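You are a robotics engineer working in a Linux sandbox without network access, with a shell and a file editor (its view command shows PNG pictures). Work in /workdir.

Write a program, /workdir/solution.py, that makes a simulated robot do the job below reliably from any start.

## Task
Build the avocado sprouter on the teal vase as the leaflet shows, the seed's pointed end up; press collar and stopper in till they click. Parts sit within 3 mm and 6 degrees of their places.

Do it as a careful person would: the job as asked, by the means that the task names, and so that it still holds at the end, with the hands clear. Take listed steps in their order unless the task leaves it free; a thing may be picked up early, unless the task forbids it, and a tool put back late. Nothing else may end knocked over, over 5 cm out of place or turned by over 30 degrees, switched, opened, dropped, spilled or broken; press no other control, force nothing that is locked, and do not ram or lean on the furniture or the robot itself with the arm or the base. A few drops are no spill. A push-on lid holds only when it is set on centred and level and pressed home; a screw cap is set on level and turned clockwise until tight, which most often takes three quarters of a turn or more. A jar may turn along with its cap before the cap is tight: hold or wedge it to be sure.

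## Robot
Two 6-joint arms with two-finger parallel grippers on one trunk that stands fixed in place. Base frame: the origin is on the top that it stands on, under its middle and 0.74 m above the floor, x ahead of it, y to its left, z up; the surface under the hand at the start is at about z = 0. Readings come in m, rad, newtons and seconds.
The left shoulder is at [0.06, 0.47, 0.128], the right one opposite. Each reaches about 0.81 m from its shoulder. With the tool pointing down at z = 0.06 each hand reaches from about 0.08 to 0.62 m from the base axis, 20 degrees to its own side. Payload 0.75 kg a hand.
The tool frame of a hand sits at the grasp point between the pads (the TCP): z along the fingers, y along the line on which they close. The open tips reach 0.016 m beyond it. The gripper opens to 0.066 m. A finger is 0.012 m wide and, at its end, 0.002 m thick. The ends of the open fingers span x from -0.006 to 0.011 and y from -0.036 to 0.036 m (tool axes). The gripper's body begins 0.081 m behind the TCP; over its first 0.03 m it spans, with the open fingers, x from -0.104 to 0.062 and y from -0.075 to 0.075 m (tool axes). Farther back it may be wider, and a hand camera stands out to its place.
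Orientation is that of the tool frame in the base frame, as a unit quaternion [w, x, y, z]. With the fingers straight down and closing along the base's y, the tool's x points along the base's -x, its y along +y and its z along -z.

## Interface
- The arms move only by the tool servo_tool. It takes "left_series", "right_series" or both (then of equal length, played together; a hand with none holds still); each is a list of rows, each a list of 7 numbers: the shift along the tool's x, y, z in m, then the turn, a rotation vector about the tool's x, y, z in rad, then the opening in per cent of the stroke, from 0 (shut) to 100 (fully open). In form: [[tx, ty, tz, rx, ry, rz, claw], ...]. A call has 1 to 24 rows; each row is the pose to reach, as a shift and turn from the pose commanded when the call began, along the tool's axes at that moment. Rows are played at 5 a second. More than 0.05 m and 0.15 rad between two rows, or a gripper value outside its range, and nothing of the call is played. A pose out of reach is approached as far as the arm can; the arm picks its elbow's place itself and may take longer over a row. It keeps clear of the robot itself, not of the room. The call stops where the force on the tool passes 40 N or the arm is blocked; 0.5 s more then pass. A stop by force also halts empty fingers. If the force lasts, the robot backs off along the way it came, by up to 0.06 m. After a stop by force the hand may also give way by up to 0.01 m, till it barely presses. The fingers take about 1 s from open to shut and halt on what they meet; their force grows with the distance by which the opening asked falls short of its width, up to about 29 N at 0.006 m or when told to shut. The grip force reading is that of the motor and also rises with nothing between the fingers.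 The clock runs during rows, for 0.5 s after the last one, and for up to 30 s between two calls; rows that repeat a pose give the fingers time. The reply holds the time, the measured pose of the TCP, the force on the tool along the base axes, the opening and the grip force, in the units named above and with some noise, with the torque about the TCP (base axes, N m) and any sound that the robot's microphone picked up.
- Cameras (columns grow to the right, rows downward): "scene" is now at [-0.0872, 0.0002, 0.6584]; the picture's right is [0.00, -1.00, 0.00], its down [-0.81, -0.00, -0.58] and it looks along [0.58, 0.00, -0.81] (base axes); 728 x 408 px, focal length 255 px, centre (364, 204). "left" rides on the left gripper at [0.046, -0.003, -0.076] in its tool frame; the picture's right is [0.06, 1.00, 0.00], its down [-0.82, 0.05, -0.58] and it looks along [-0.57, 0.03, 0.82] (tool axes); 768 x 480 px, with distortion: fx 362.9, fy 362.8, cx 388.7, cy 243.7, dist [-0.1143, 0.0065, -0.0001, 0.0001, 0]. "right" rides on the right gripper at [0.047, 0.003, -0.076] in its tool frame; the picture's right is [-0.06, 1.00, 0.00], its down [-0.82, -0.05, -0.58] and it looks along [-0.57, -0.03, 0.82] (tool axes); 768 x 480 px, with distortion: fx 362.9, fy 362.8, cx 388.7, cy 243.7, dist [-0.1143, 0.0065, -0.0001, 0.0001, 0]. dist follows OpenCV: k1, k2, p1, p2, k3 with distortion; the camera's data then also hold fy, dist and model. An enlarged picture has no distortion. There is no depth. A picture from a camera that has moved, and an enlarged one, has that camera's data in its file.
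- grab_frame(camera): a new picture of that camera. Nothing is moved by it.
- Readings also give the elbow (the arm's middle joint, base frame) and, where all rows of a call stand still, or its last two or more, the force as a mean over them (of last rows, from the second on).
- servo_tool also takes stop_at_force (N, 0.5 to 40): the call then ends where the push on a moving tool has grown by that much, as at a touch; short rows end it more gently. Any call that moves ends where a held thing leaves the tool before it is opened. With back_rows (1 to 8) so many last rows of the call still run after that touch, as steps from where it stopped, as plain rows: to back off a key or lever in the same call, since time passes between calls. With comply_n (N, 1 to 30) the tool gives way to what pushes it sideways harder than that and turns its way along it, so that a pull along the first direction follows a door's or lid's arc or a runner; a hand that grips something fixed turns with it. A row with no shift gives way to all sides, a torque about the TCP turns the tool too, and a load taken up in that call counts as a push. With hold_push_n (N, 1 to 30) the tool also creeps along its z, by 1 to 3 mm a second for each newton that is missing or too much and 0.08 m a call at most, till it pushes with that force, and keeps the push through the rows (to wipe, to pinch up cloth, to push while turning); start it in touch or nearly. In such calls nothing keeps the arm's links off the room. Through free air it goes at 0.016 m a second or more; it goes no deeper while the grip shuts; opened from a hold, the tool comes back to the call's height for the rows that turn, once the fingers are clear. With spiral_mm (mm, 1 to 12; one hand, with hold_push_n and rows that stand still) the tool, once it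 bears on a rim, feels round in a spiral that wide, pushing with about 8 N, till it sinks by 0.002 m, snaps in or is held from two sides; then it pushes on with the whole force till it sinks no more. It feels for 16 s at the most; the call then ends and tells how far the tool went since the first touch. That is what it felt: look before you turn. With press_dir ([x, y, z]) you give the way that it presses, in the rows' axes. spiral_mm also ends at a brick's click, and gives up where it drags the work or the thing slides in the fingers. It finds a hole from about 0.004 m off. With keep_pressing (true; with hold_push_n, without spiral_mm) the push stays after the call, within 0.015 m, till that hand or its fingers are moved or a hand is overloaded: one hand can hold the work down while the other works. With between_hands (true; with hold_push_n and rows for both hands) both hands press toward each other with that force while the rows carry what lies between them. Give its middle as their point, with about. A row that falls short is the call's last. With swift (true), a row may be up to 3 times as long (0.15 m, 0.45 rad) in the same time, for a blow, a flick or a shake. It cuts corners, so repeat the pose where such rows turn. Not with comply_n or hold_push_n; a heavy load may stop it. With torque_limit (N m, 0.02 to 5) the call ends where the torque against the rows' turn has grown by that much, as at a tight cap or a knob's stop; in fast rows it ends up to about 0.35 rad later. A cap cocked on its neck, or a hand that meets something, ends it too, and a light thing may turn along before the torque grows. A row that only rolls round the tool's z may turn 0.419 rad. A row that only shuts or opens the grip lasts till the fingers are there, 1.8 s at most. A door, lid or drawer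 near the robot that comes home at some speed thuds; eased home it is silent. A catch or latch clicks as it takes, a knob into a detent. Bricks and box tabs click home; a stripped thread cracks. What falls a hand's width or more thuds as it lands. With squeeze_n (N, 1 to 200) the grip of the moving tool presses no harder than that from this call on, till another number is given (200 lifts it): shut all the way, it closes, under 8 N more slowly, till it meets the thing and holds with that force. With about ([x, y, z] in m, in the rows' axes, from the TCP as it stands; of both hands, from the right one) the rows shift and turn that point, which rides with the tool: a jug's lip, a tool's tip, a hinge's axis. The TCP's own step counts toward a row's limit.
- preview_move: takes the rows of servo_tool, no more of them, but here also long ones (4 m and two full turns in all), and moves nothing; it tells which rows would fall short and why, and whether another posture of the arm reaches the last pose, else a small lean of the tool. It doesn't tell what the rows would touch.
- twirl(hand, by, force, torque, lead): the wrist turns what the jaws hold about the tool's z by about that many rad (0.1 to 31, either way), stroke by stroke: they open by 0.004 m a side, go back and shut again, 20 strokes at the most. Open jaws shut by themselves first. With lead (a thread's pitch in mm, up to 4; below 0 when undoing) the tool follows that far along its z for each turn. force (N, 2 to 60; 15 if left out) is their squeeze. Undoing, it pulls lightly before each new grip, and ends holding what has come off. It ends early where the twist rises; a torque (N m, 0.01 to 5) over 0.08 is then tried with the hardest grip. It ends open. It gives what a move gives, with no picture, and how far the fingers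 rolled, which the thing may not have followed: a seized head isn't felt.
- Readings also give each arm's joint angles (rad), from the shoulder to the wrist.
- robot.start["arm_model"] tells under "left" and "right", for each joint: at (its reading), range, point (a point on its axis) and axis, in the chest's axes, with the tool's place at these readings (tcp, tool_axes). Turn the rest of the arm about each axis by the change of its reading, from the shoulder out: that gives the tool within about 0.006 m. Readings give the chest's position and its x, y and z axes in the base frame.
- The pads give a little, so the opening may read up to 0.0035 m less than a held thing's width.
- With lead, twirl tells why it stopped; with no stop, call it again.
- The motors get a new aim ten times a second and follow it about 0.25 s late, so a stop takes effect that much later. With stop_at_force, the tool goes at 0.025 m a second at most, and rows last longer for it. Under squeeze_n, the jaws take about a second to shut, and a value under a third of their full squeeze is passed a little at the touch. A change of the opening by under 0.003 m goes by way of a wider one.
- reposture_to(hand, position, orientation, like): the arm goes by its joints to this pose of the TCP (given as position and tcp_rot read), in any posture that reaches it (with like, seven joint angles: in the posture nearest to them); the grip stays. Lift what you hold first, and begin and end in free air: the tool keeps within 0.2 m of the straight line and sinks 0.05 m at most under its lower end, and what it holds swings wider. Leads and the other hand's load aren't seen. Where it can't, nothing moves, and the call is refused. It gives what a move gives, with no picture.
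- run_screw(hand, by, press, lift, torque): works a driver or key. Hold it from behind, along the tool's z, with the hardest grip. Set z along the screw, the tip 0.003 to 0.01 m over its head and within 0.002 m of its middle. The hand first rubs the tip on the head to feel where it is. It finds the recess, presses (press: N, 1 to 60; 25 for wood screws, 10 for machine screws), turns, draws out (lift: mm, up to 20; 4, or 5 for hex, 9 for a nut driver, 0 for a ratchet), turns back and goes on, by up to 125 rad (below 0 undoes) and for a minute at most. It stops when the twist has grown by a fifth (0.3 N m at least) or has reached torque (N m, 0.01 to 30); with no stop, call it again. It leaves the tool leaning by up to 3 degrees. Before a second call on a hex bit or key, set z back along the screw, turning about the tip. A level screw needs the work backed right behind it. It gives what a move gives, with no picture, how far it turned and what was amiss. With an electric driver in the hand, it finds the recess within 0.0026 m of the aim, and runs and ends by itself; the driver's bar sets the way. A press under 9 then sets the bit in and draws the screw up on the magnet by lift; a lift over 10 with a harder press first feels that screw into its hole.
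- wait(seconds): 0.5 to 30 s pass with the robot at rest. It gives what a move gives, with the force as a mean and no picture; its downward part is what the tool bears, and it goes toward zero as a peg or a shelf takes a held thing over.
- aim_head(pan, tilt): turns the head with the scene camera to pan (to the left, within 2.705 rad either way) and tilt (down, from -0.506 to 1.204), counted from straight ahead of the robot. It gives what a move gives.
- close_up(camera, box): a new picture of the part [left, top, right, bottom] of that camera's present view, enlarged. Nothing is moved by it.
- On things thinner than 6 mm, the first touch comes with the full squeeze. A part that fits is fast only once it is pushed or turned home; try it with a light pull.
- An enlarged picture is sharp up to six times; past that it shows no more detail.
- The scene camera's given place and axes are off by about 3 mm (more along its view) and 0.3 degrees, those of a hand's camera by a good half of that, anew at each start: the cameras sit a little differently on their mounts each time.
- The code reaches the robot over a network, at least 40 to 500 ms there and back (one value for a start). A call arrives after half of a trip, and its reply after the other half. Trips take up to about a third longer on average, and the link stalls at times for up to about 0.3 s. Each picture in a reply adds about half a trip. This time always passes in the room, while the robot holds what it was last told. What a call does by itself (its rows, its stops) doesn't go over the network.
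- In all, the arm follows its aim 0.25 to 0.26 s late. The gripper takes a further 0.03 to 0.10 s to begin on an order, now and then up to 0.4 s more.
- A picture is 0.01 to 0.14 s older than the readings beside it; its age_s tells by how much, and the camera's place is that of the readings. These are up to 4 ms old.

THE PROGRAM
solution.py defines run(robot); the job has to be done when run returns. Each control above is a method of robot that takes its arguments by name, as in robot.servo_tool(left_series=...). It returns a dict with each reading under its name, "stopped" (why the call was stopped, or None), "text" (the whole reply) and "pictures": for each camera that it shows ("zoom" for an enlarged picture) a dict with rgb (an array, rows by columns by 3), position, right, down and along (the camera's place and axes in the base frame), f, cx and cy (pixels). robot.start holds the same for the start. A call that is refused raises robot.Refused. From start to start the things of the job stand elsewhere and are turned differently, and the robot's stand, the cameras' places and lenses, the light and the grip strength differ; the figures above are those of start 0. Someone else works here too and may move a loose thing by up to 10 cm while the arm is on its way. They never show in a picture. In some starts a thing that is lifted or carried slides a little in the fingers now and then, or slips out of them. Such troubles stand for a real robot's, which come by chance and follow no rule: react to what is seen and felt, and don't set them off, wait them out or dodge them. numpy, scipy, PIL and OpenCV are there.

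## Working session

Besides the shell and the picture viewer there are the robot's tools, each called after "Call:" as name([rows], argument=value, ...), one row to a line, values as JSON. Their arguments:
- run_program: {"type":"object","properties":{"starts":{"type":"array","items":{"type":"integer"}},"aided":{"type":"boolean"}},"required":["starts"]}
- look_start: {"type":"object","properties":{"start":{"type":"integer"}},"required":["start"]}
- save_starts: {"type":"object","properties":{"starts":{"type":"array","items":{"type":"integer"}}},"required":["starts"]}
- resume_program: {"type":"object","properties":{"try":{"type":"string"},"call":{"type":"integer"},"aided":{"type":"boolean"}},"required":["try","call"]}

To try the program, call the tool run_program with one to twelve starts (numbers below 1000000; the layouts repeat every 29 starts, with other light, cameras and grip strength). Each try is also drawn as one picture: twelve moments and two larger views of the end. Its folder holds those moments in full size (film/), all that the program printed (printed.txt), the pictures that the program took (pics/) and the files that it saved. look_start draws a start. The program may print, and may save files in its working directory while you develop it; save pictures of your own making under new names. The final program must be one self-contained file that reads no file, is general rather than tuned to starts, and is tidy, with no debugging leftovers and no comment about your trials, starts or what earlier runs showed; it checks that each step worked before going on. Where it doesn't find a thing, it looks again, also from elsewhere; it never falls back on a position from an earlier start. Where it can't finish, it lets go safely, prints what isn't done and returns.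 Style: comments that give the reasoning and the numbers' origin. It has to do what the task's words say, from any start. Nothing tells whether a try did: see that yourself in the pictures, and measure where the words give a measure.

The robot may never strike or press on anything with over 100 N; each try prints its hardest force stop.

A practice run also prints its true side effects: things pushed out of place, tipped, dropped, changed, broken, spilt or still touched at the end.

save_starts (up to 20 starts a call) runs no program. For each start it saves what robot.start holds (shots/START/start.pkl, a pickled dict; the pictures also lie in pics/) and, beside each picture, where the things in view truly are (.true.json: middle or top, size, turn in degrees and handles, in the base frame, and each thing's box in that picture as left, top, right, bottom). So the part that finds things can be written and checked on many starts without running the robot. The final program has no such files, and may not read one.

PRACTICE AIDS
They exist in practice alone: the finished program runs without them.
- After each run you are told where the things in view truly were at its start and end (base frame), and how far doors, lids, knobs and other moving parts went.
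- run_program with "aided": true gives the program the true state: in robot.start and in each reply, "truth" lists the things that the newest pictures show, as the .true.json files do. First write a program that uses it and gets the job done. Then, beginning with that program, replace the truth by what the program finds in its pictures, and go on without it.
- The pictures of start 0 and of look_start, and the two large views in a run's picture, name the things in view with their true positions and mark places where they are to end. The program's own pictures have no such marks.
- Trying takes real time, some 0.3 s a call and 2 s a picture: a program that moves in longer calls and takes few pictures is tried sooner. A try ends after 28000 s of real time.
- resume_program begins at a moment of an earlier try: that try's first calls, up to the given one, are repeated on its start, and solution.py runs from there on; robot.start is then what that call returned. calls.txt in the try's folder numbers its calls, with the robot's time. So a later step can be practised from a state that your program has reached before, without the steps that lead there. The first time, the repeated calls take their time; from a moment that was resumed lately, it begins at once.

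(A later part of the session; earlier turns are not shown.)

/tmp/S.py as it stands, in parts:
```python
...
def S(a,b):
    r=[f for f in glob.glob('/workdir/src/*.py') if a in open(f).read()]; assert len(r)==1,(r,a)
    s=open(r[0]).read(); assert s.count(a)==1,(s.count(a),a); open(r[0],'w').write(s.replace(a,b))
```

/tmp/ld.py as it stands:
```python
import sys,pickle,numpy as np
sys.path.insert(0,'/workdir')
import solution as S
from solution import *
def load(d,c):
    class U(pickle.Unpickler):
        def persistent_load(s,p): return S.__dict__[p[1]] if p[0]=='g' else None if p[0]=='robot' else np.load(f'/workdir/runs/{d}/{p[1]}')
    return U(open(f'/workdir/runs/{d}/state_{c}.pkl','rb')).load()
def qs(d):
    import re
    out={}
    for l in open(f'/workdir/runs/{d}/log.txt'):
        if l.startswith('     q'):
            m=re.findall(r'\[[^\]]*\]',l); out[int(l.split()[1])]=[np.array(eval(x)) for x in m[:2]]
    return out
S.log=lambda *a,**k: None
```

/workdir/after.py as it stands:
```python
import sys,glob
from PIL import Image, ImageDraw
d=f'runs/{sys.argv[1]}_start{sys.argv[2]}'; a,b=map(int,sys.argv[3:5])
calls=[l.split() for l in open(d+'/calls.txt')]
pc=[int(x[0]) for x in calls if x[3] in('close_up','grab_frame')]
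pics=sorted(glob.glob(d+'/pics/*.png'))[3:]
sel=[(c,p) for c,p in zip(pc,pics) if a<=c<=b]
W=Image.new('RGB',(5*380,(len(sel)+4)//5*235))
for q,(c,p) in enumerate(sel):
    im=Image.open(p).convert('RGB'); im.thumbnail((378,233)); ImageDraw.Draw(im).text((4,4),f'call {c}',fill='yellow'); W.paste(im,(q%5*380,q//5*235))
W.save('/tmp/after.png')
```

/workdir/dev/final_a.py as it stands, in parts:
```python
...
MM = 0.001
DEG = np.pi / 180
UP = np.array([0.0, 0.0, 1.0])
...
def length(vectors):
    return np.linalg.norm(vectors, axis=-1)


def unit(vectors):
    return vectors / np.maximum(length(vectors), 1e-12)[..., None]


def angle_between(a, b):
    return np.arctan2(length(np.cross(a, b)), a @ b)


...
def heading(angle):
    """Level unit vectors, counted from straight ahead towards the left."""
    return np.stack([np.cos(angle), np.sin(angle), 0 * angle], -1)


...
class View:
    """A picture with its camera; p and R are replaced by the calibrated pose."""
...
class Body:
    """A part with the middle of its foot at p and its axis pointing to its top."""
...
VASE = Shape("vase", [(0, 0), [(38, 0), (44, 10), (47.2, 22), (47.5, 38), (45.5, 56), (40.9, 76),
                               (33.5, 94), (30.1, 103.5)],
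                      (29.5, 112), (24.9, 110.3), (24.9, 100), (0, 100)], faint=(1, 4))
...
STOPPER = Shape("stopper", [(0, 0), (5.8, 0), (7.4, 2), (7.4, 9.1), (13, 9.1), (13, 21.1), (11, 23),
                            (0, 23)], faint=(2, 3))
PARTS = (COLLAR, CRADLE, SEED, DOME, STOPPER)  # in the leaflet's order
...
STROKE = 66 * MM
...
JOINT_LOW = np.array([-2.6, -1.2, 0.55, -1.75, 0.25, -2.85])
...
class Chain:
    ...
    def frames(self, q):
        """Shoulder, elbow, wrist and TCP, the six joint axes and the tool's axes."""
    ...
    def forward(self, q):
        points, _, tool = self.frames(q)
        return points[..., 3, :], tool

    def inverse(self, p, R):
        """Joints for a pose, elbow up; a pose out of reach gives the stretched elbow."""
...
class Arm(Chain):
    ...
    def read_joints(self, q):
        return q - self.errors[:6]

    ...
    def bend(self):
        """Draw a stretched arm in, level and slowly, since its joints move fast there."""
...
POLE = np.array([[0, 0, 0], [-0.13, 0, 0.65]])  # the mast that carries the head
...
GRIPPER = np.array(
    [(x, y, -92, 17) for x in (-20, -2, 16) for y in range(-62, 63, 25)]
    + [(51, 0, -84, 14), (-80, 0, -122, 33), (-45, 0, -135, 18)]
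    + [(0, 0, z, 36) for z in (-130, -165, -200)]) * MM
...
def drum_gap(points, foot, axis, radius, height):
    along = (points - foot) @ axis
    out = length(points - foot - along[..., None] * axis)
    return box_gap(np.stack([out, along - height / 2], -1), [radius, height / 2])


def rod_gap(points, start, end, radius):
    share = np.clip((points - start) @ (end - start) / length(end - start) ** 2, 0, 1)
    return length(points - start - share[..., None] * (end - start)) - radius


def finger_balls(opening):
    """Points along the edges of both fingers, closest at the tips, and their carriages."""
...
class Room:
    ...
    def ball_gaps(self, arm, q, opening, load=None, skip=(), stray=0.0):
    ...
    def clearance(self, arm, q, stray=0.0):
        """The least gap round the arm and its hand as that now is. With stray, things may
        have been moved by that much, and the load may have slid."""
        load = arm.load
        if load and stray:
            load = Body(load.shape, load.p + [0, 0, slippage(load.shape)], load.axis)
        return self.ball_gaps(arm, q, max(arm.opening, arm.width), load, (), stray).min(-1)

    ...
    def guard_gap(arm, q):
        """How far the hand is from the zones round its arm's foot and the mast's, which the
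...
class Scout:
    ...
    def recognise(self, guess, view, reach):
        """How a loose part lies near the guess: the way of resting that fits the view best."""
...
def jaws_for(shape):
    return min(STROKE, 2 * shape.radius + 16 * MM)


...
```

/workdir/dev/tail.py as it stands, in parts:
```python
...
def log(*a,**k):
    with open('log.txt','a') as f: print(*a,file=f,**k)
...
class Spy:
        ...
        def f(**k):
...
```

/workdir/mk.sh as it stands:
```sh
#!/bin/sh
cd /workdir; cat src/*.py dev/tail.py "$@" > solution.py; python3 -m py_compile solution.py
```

View /tmp/after.png

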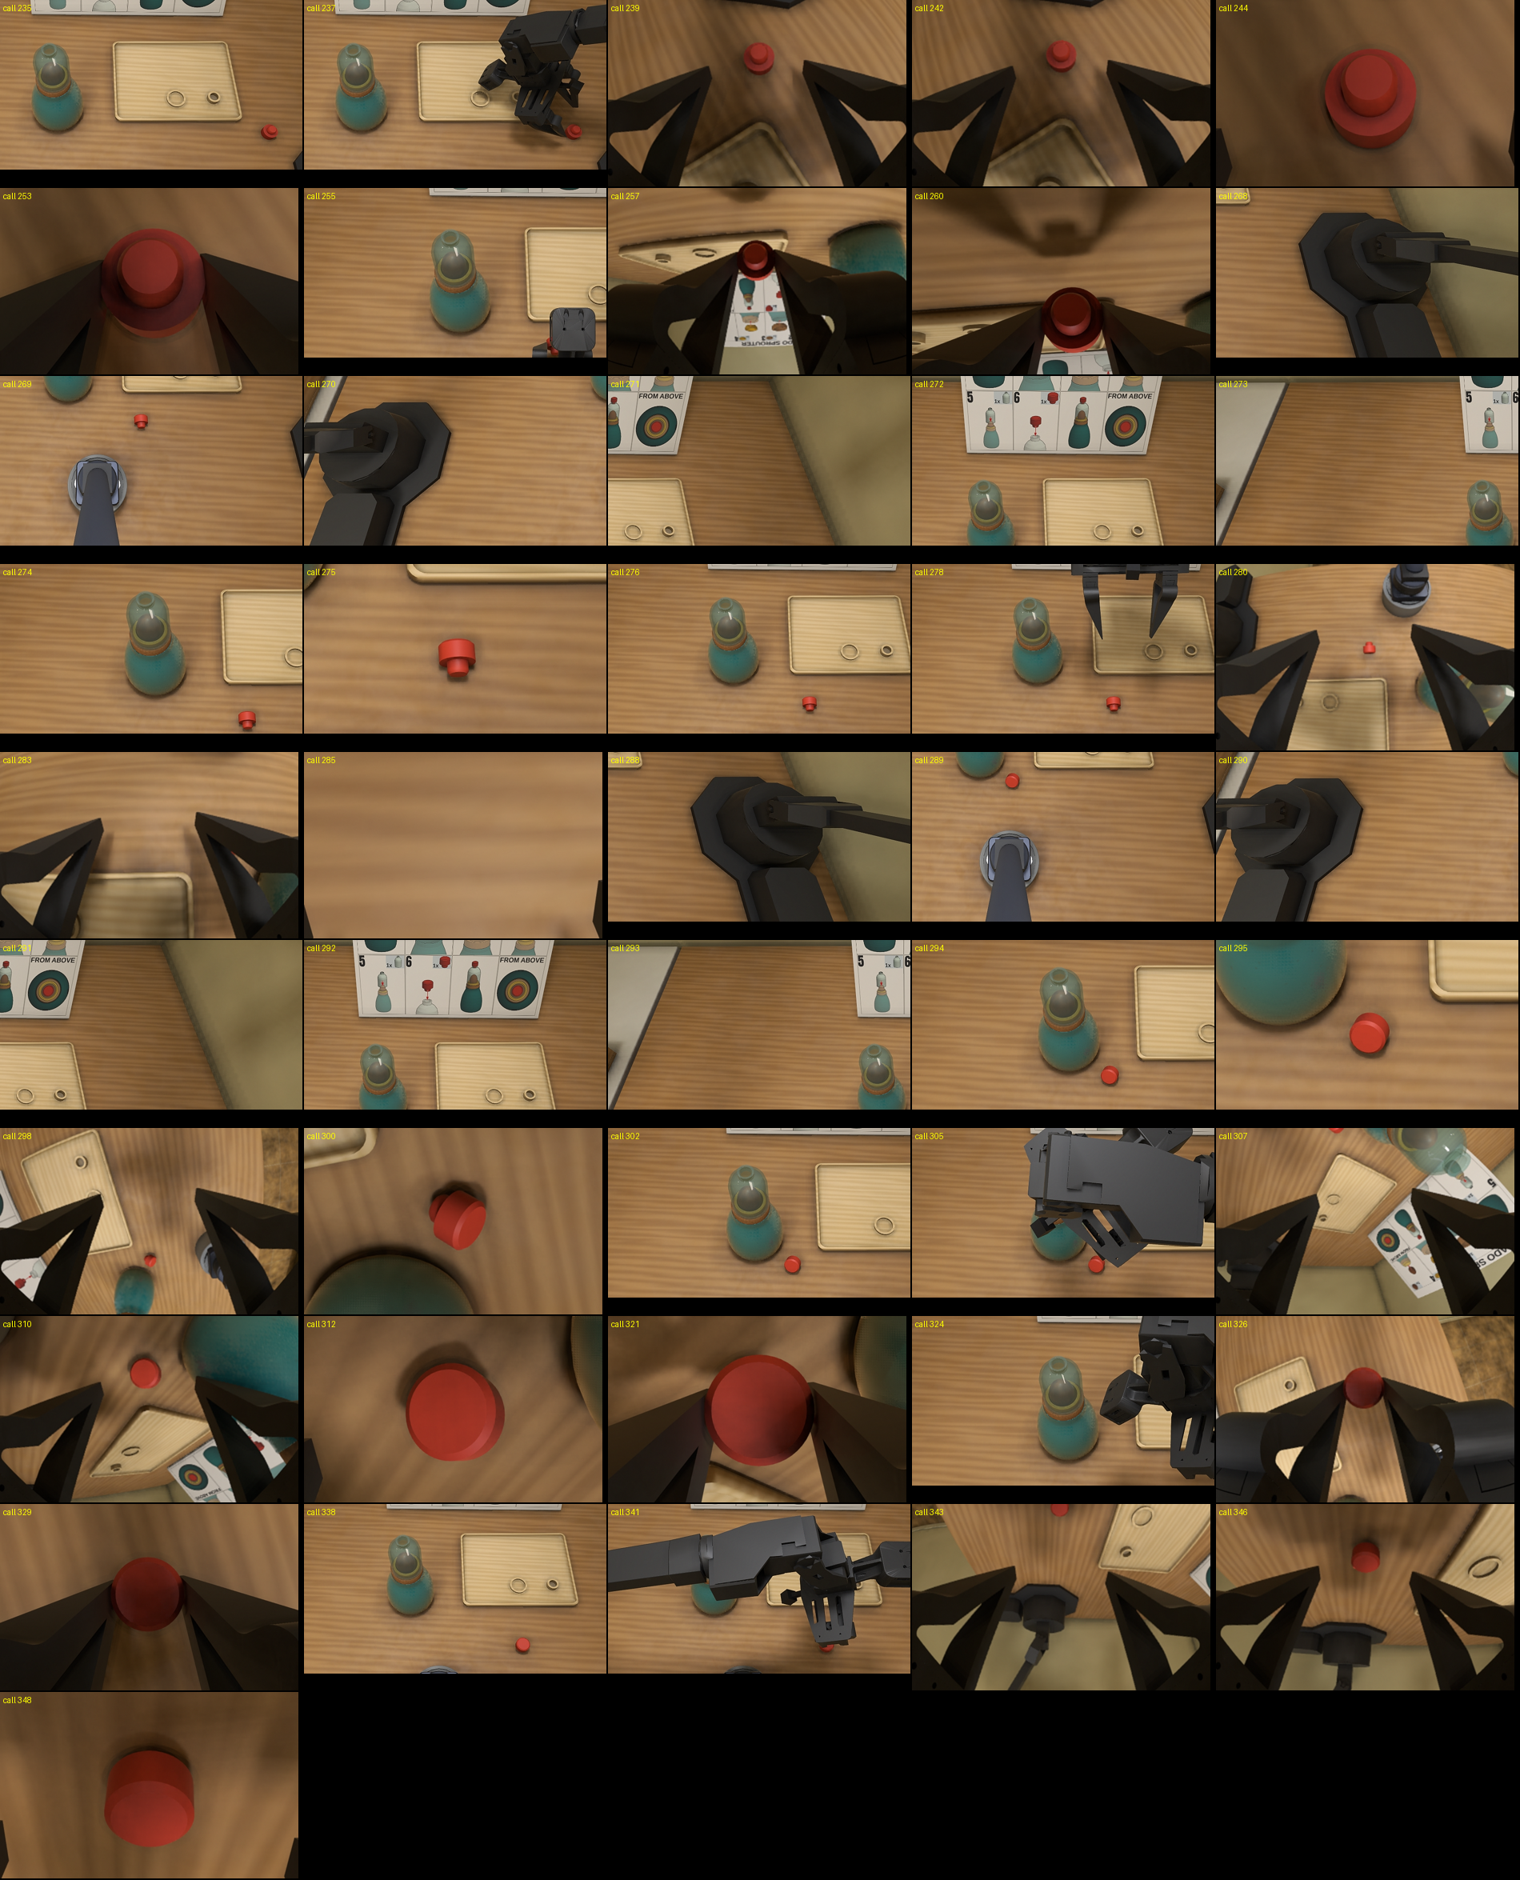

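```bash
cd /workdir && python3 after.py 063 213 218 262; grep -v '^     q\|refit\|confirm' runs/063_start213/log.txt | sed -n '/\[218\]/,/peck stopper/p' | cut -c1-190
cat > /tmp/t222.py <<'E'
exec(open('/tmp/ld.py').read())
import glob
for d,cs in (('063_start222',(263,264,265)),('059_start193',(281,282,283))):
    c0=max(int(f.split('_')[-1][:-4]) for f in glob.glob(f'/workdir/runs/{d}/state_*') if int(f.split('_')[-1][:-4])<cs[0])
    job=load(d,c0); room=job.room; arm=job.arms[1]; Q=qs(d)
    tq=lambda c:Q[c][1][[0,1,3,4,5,6]]*arm.signs+arm.errors[:6]
    for c in cs:
        p,R=arm.nominal.forward(arm.read_joints(tq(c)))
        balls=np.r_[finger_balls(STROKE),GRIPPER]; pts=p+balls[:,:3]@R.T
        g=drum_gap(pts,POLE[0],UP,0.05,0.066)-balls[:,3]; k=np.argmin(g)
        g2=rod_gap(pts,*POLE,0.035)-balls[:,3]; k2=np.argmin(g2)
        print(d,c,np.round(p/MM),np.round(R[:,2],2),'guard',round(room.guard_gap(arm,tq(c))/MM),balls[k]/MM,np.round(pts[k]/MM),'pole',round(g2[k2]/MM),balls[k2]/MM,np.round(pts[k2]/MM),'clear',room.clearance(arm,tq(c))/MM, Q[c][1], np.round(arm.nominal.frames(arm.read_joints(tq(c)))[0]/MM))
E
python3 /tmp/t222.py
```

```text
[218] stopper right 1.31 pitch 18 [0.205 0.015 0.199]
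  route right 0.1 0.025 1 3 1
learn right 0.94 14 moved [-0.  -0.1  0.1] [-0.01 -0.02  0.  ] rms 0.36 0.36
    stopper [0.91, 0.29, 0.37, 0.34, 0.49, 0.41, 0.91]
  standoff [ 0.2 -0.6 -0. ] [0. 0. 1.] 0.91 | mine [ 374.2 -292.4   11.3] 0.1
    nudge [-2.9 -0.2 -2.5] err [ 0.3  0.1 -0.2] want [ 0.   0.  11.   7.1 -5.7] got [ 1.2  0.2 11.1  5.1 -8.3] F [2.8 0.6 0.7]
  arrive [0.5 1.2 2.1]
    nudge [-0.5 -0.9 -1.5] err [-0.4  0.5 -0.5] want [ 0.   0.   6.1 -1.3 -8.6] got [  0.4   0.6   7.9   3.1 -10.6] F [3.1 1.2 0.8]
  width 0.0295
[233] Setback: the fingers did not close on the stopper
  route right 0.1 0.025 1 3 1
tray 0.07
  spot vase 0.42
    vase [0.71]
    vase [0.58]
  found vase [ 0.01 -0.01  1.  ] | mine [205.   15.8  56. ] 0.6
  perched? stopper 0.3
  spot stopper 0.78
    stopper [0.84, 0.57, 0.5, 0.45, 0.54, 0.49]
  found stopper [0. 0. 1.] | mine [ 376.6 -292.2   11.4] 0.2
  direct 1.06
[243] stopper right 1.06 pitch 17 [0.205 0.016 0.199]
  route right 0.1 0.025 1 3 1
learn right 0.93 27 moved [ 0.1 -0.1  0.1] [ 0.02 -0.04 -0.  ] rms 0.28 0.36
    stopper [0.83, 0.36, 0.41, 0.43, 0.43, 0.37, 0.83]
  standoff [-0.2  0.4  0.1] [ 0. -0.  1.] 0.83 | mine [ 376.4 -291.8   11.5] 0.2
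    nudge [-0.9 -1.6 -1.6] err [ 0.5 -0.5  0.5] want [ 0.   0.   6.9 -7.5 -4.4] got [-3.6 -0.5  5.2 -2.6 -2.9] F [1.9 1.7 0.6]
  arrive [-0.6 -0.5  1.3]
    nudge [ 0.5  0.4 -0.9] err [-0.  -0.5 -0.3] want [  0.    0.    6.3  -6.1 -15.2] got [ -0.8   0.4   6.7  -7.  -14.8] F [2.3 2.1 0.6]
  width 0.0244
  load [-0.3  0.2  0.1] [-0. -0.  0.] 0.91 0.0244 | mine [ 375.9 -294.2   29.5] 0.4
  direct 0.57
  route right 0.1 0.025 10 3 3
  load [-0.1  0.   0.2] [-0.  -0.1  0. ] 0.86 0.0244 | mine [204.7  24.5 234.5] 0.6
  seat dome [205.6  14.6   0.2] 0.76 [-0. -0. -0.] 0.68 | mine [205.6  14.7 167.2] 0.1
    nudge [ 0.  -1.4  3.6] err [-0.2  0.6 -2.2] want [  0.    0.  -12.9  -2.1  16.6] got [-0.1 -1.1 -3.4 -0.4  6.1] F [-0.8 -1.3 -4.3]
    nudge [ 0.1 -0.8  2.6] err [ 0.8 -1.5  2.8] want [ 0.   0.  -8.9 -1.7 10.6] got [ -0.6  -0.3 -18.6  -5.5  23.5] F [-0.9 -2.8 -3.9]
  load [-0.  -0.   0.1] [ 0.  -0.1 -0. ] 0.85 0.0244 | mine [205.9  14.2 225.7] 0.3
  seat dome [205.7  14.8  -0. ] 0.76 [-0.1 -0.  -0. ] 0.69 | mine [205.5  14.9 166.9] 0.0
  peck stopper 0.0006 0.0011
063_start222 263 [ 124. -100.   19.] [ 0.73 -0.08 -0.68] guard 6 [ 16.  38. -92.  17.] [ 49. -54.  69.] pole 13 [   0.    0. -200.   36.] [-21. -83. 155.] clear 3.3481941368187496 [ 1.778  0.459  0.     1.913 -0.824  1.234  2.321] [[  60. -470.  128.]
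 [  22. -287.  371.]
 [ -21.  -83.  155.]
 [ 124. -100.   19.]]
063_start222 264 [ 123. -100.   18.] [ 0.73 -0.08 -0.68] guard 6 [ 16.  38. -92.  17.] [ 48. -54.  68.] pole 13 [   0.    0. -200.   36.] [-22. -84. 155.] clear 4.176361193356209 [ 1.78   0.459  0.     1.916 -0.827  1.23   2.318] [[  60. -470.  128.]
 [  21. -288.  371.]
 [ -22.  -84.  155.]
 [ 123. -100.   18.]]
063_start222 265 [ 117. -107.   28.] [ 0.73 -0.14 -0.67] guard 7 [ 16.  38. -92.  17.] [ 44. -57.  75.] pole 9 [   0.    0. -200.   36.] [-28. -80. 163.] clear 0.8566690735734434 [ 1.792  0.452  0.     1.892 -0.78   1.306  2.302] [[  60. -470.  128.]
 [  19. -290.  372.]
 [ -28.  -80.  162.]
 [ 117. -107.   28.]]
059_start193 281 [ 124. -100.   18.] [ 0.72 -0.08 -0.69] guard 7 [ 16.  38. -92.  17.] [ 49. -55.  68.] pole 14 [   0.    0. -200.   36.] [-20. -85. 155.] clear 5.456792825312945 [ 1.775  0.456  0.     1.918 -0.827  1.222  2.297] [[  60. -470.  128.]
 [  22. -289.  371.]
 [ -20.  -85.  155.]
 [ 124. -100.   18.]]
059_start193 282 [ 125. -100.   17.] [ 0.72 -0.07 -0.69] guard 7 [ 16.  38. -92.  17.] [ 49. -55.  67.] pole 15 [   0.    0. -200.   36.] [-20. -85. 155.] clear 4.589052216592858 [ 1.775  0.456  0.     1.922 -0.831  1.216  2.3  ] [[  60. -470.  128.]
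 [  22. -289.  371.]
 [ -20.  -85.  154.]
 [ 125. -100.   17.]]
059_start193 283 [ 118. -106.   28.] [ 0.72 -0.13 -0.68] guard 7 [ 16.  38. -92.  17.] [ 45. -56.  76.] pole 9 [   0.    0. -200.   36.] [-26. -80. 164.] clear 0.9002128742683496 [ 1.787  0.45   0.     1.888 -0.778  1.299  2.283] [[  60. -470.  128.]
 [  21. -290.  372.]
 [ -26.  -80.  164.]
 [ 118. -106.   28.]]
```

View /tmp/after.png

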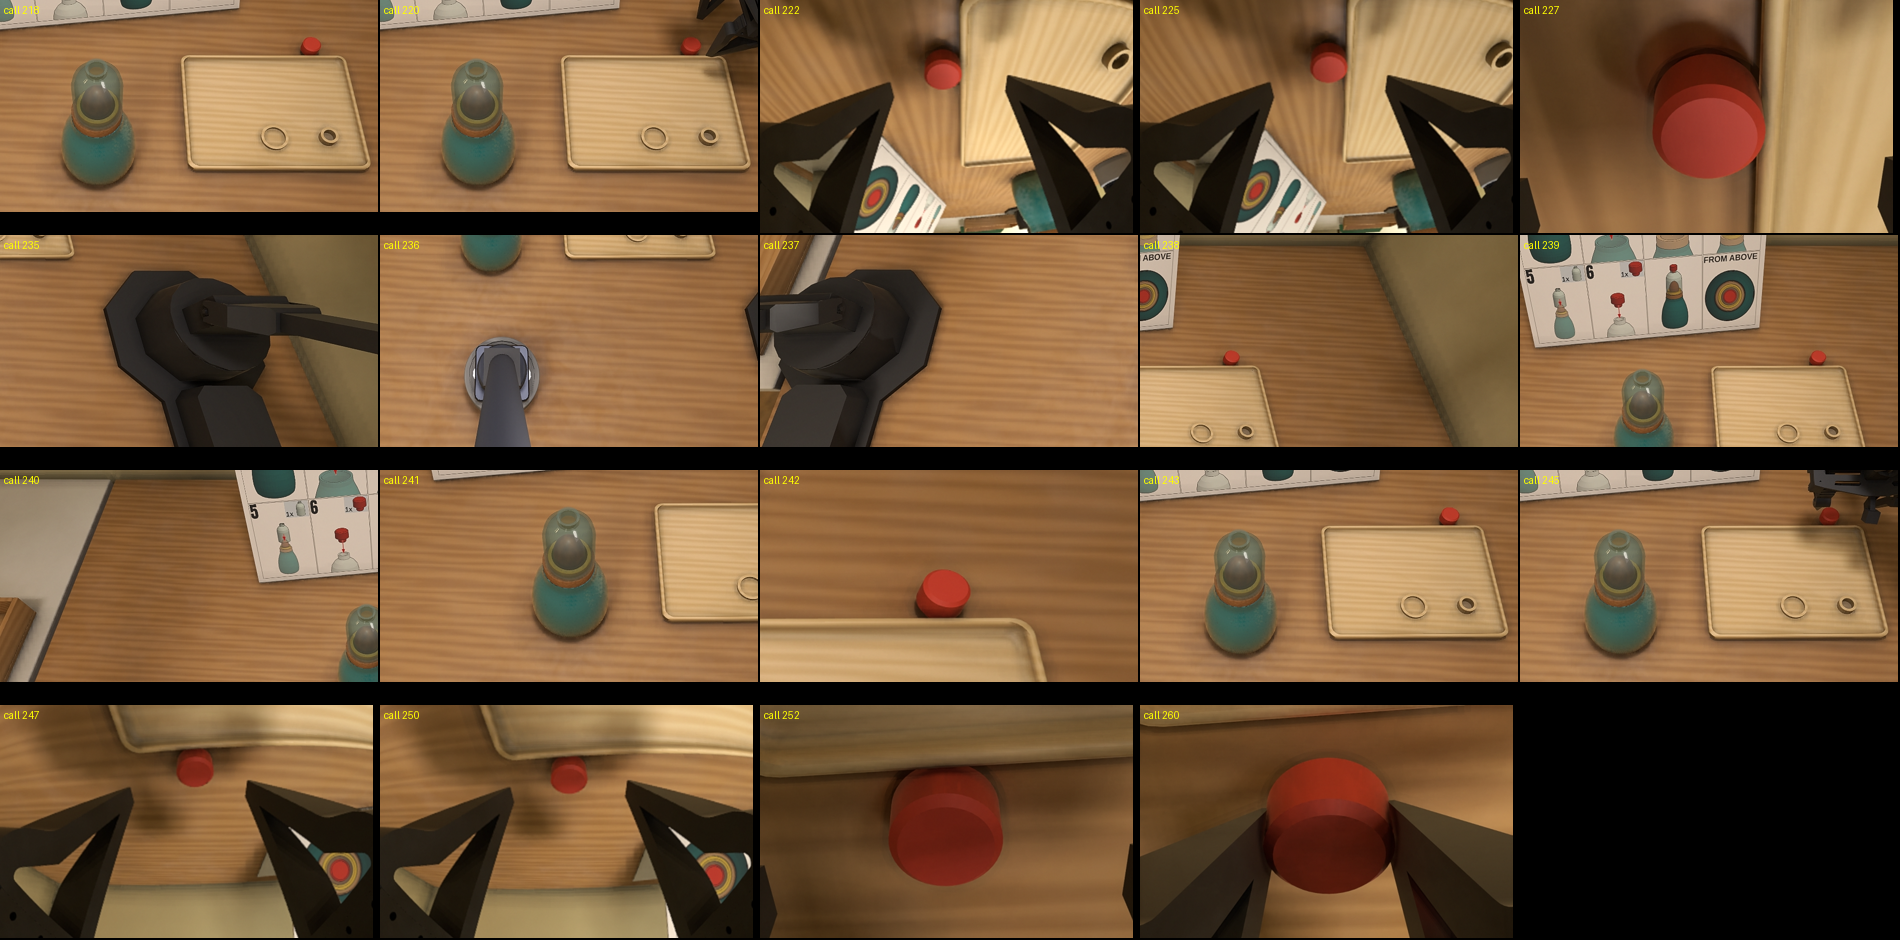

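```bash
cd /workdir && cat /tmp/S.py && cp -r src /tmp/src_a && cat > /tmp/e1.py <<'E'
exec(open('/tmp/S.py').read())
S('''    def bend(self):
        """Draw a stretched arm in, level and slowly, since its joints move fast there."""
        for _ in range(4):
            if self.read[2] < 0.85:
''','''    def bend(self, elbow):
        """Draw a stretched arm in until its elbow has this angle (rad). It goes level and slowly,
        since the joints move fast there."""
        for _ in range(4):
            if self.read[2] < elbow:
''')
S('''        arm.bend()
        across, down''','''        arm.bend(JOINT_LOW[2] - 0.15)  # only a stop leaves an arm that far out of its range
        across, down''')
S('''            arm.bend()
            # The hand rises''','''            arm.bend(JOINT_LOW[2] + 0.3)
            # The hand rises''')
S('''    height = shape.height / 2 if abs(axis[2]) > 0.5 else shape.radius
''','''    height = ((shape.section - [0, shape.height / 2]) @ [length(axis[:2]), -axis[2]]).max()
''')
S('''        sides = heading(np.arange(36) * 10 * DEG) if shape in PARTS else []
''','''        sides = heading(np.arange(36) * 10 * DEG) if shape in PARTS else []
        if shape is STOPPER:  # it also rests on the edges of plug and cap, which raises it by 38°
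            sides = np.r_[sides, unit(sides + np.tan(38 * DEG) * UP)]
''')
S('''            lean = np.array([3, 3, 0] if abs(body.axis[2]) > 0.5 else [4, 4, 10]) * DEG''',
  '''            lean = np.array([3, 3, 0] if abs(body.axis[2]) > 0.7 else [4, 4, 10]) * DEG''')
S('''        q = arm.inverse(place, R)
        gaps, leeway = room.ball_gaps(arm, q, jaws_for(shape), skip=[shape]), arm.leeway(q)
''','''        q = arm.inverse(place, R)
        # The fingers have to be clear both open and shut, or they might pinch the tray's rim too.
        gaps = np.min([room.ball_gaps(arm, q, opening, skip=[shape])
                       for opening in (jaws_for(shape), 2 * shape.radius)], 0)
        leeway = arm.leeway(q)
''')
S('''        """How far the hand is from the zones round its arm's foot and the mast's, which the
''','''        """How far the hand is from the zones round its arm's foot and the mast, which the
''')
S('''        return (np.minimum(drum_gap(points, arm.nominal.shoulder * [1, 1, 0], UP, 0.108, 0.095),
                           drum_gap(points, POLE[0], UP, 0.05, 0.066)) - balls[:, 3]).min(-1)
''','''        gaps = [drum_gap(points, arm.nominal.shoulder * [1, 1, 0], UP, 0.108, 0.095),
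                drum_gap(points, POLE[0], UP, 0.05, 0.066), rod_gap(points, *POLE, 0.044)]
        return (np.min(gaps, 0) - balls[:, 3]).min(-1)
''')
E
python3 /tmp/e1.py && sed -i 's/        if shape is STOPPER:  # it also rests on the edges of plug and cap, which raises it by 38°/        if shape is STOPPER:  # it can also rest aslant, on the edges of its plug and its cap/' src/80_scout.py && ./mk.sh && ls runs/063_start222/dbg_* | grep -E '_(27|28|29|30|31)[0-9]_.*pkl' | tr '\n' ' '; ls dev
```

```text
import glob
def S(a,b):
    r=[f for f in glob.glob('/workdir/src/*.py') if a in open(f).read()]; assert len(r)==1,(r,a)
    s=open(r[0]).read(); assert s.count(a)==1,(s.count(a),a); open(r[0],'w').write(s.replace(a,b))
runs/063_start222/dbg_274_find.pkl runs/063_start222/dbg_275_find.pkl runs/063_start222/dbg_285_standoff.pkl runs/063_start222/dbg_294_find.pkl runs/063_start222/dbg_295_find.pkl runs/063_start222/dbg_300_find.pkl runs/063_start222/dbg_312_standoff.pkl base0.py
c1.py
c2.py
c3.py
c4.py
c5.py
c6.py
cal.py
dyn0.py
dyn1.py
e1.py
e2.py
e3.py
e4.py
e5.py
e6.py
e7.py
e8.py
e9.py
ed.py
f1.py
f2.py
f3.py
final_a.py
fit0.py
g1.py
g2.py
g3.py
k1.py
k2.py
k3.py
k4.py
k5.py
k6.py
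kin0.py
l1.py
lib.py
loc0.py
mic.py
n1.py
n2.py
n3.py
p1.py
p2.py
pl.py
r1.py
re.py
resume.txt
s1.py
s2.py
seedfit.py
seeds.py
sol_043.py
src_v1
src_v2
t1.py
t2.py
t3.py
t4.py
t5.py
tail.py
x1.py
x1a.py
x2.py
x3.py
x4.py
x5.py
x6.py
x7.py
x8.py
x9.py
y1.py
y2.py
z1.py
z2.py
```

```bash
cd /workdir && cat > /tmp/rc.py <<'E'
exec(open('/tmp/ld.py').read())
import glob,cv2
from multiprocessing import Pool
SH={s.name:s for s in (VASE,*PARTS)}
def one(f):
    d,bs,rb,nb,_=pickle.load(open(f,'rb'))
    if bs[0][0]!='stopper': return
    v=View.__new__(View); v.__dict__.update(d); v.rgb=cv2.imdecode(d['rgb'],1); v.open=np.float32(cv2.imdecode(d['open'],0)); v.log=np.log(v.rgb.astype(np.float32)+12)
    run=f.split('/')[1]; c=min(int(x.split('_')[-1][:-4]) for x in glob.glob(f'runs/{run}/state_*'))
    job=load(run,c); room=job.room
    room.bodies={SH[n]:Body(SH[n],p,a,s) for n,p,a,s in rb if n!='stopper'}
    old=Body(STOPPER,*bs[0][1:])
    g=Body(STOPPER,old.middle*[1,1,1]-UP*0.0115+[0.003,-0.003,0])
    new=job.scout.recognise(g,v,25*MM if 'find' in f else 12*MM)
    return f,round(old.score,2),round(angle_between(old.axis,UP)/DEG),round(new.score,2),round(angle_between(new.axis,UP)/DEG),round(length(new.middle-old.middle)/MM,1)
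fs=[f for r in ('057','059','061','063') for t in ('find','standoff') for f in sorted(glob.glob(f'runs/{r}_*/dbg_*_{t}.pkl'))]
cv2.setNumThreads(1)
with Pool(4) as p: R=[r for r in p.map(one,fs) if r]
print(len(R))
for r in R:
    if abs(r[2]-r[4])>5 or r[5]>1.5 or r[3]<0.55: print(*r)
E
time python3 /tmp/rc.py
```

```text
145
runs/063_start222/dbg_295_find.pkl 0.43 92 0.95 53 1.7
runs/063_start222/dbg_300_find.pkl 0.62 96 0.95 53 1.1
runs/063_start222/dbg_285_standoff.pkl 0.02 0 0.04 52 15.4
runs/063_start222/dbg_312_standoff.pkl 0.47 86 0.95 53 1.7
real	1m40.240s
user	2m36.225s
sys	0m34.695s
```

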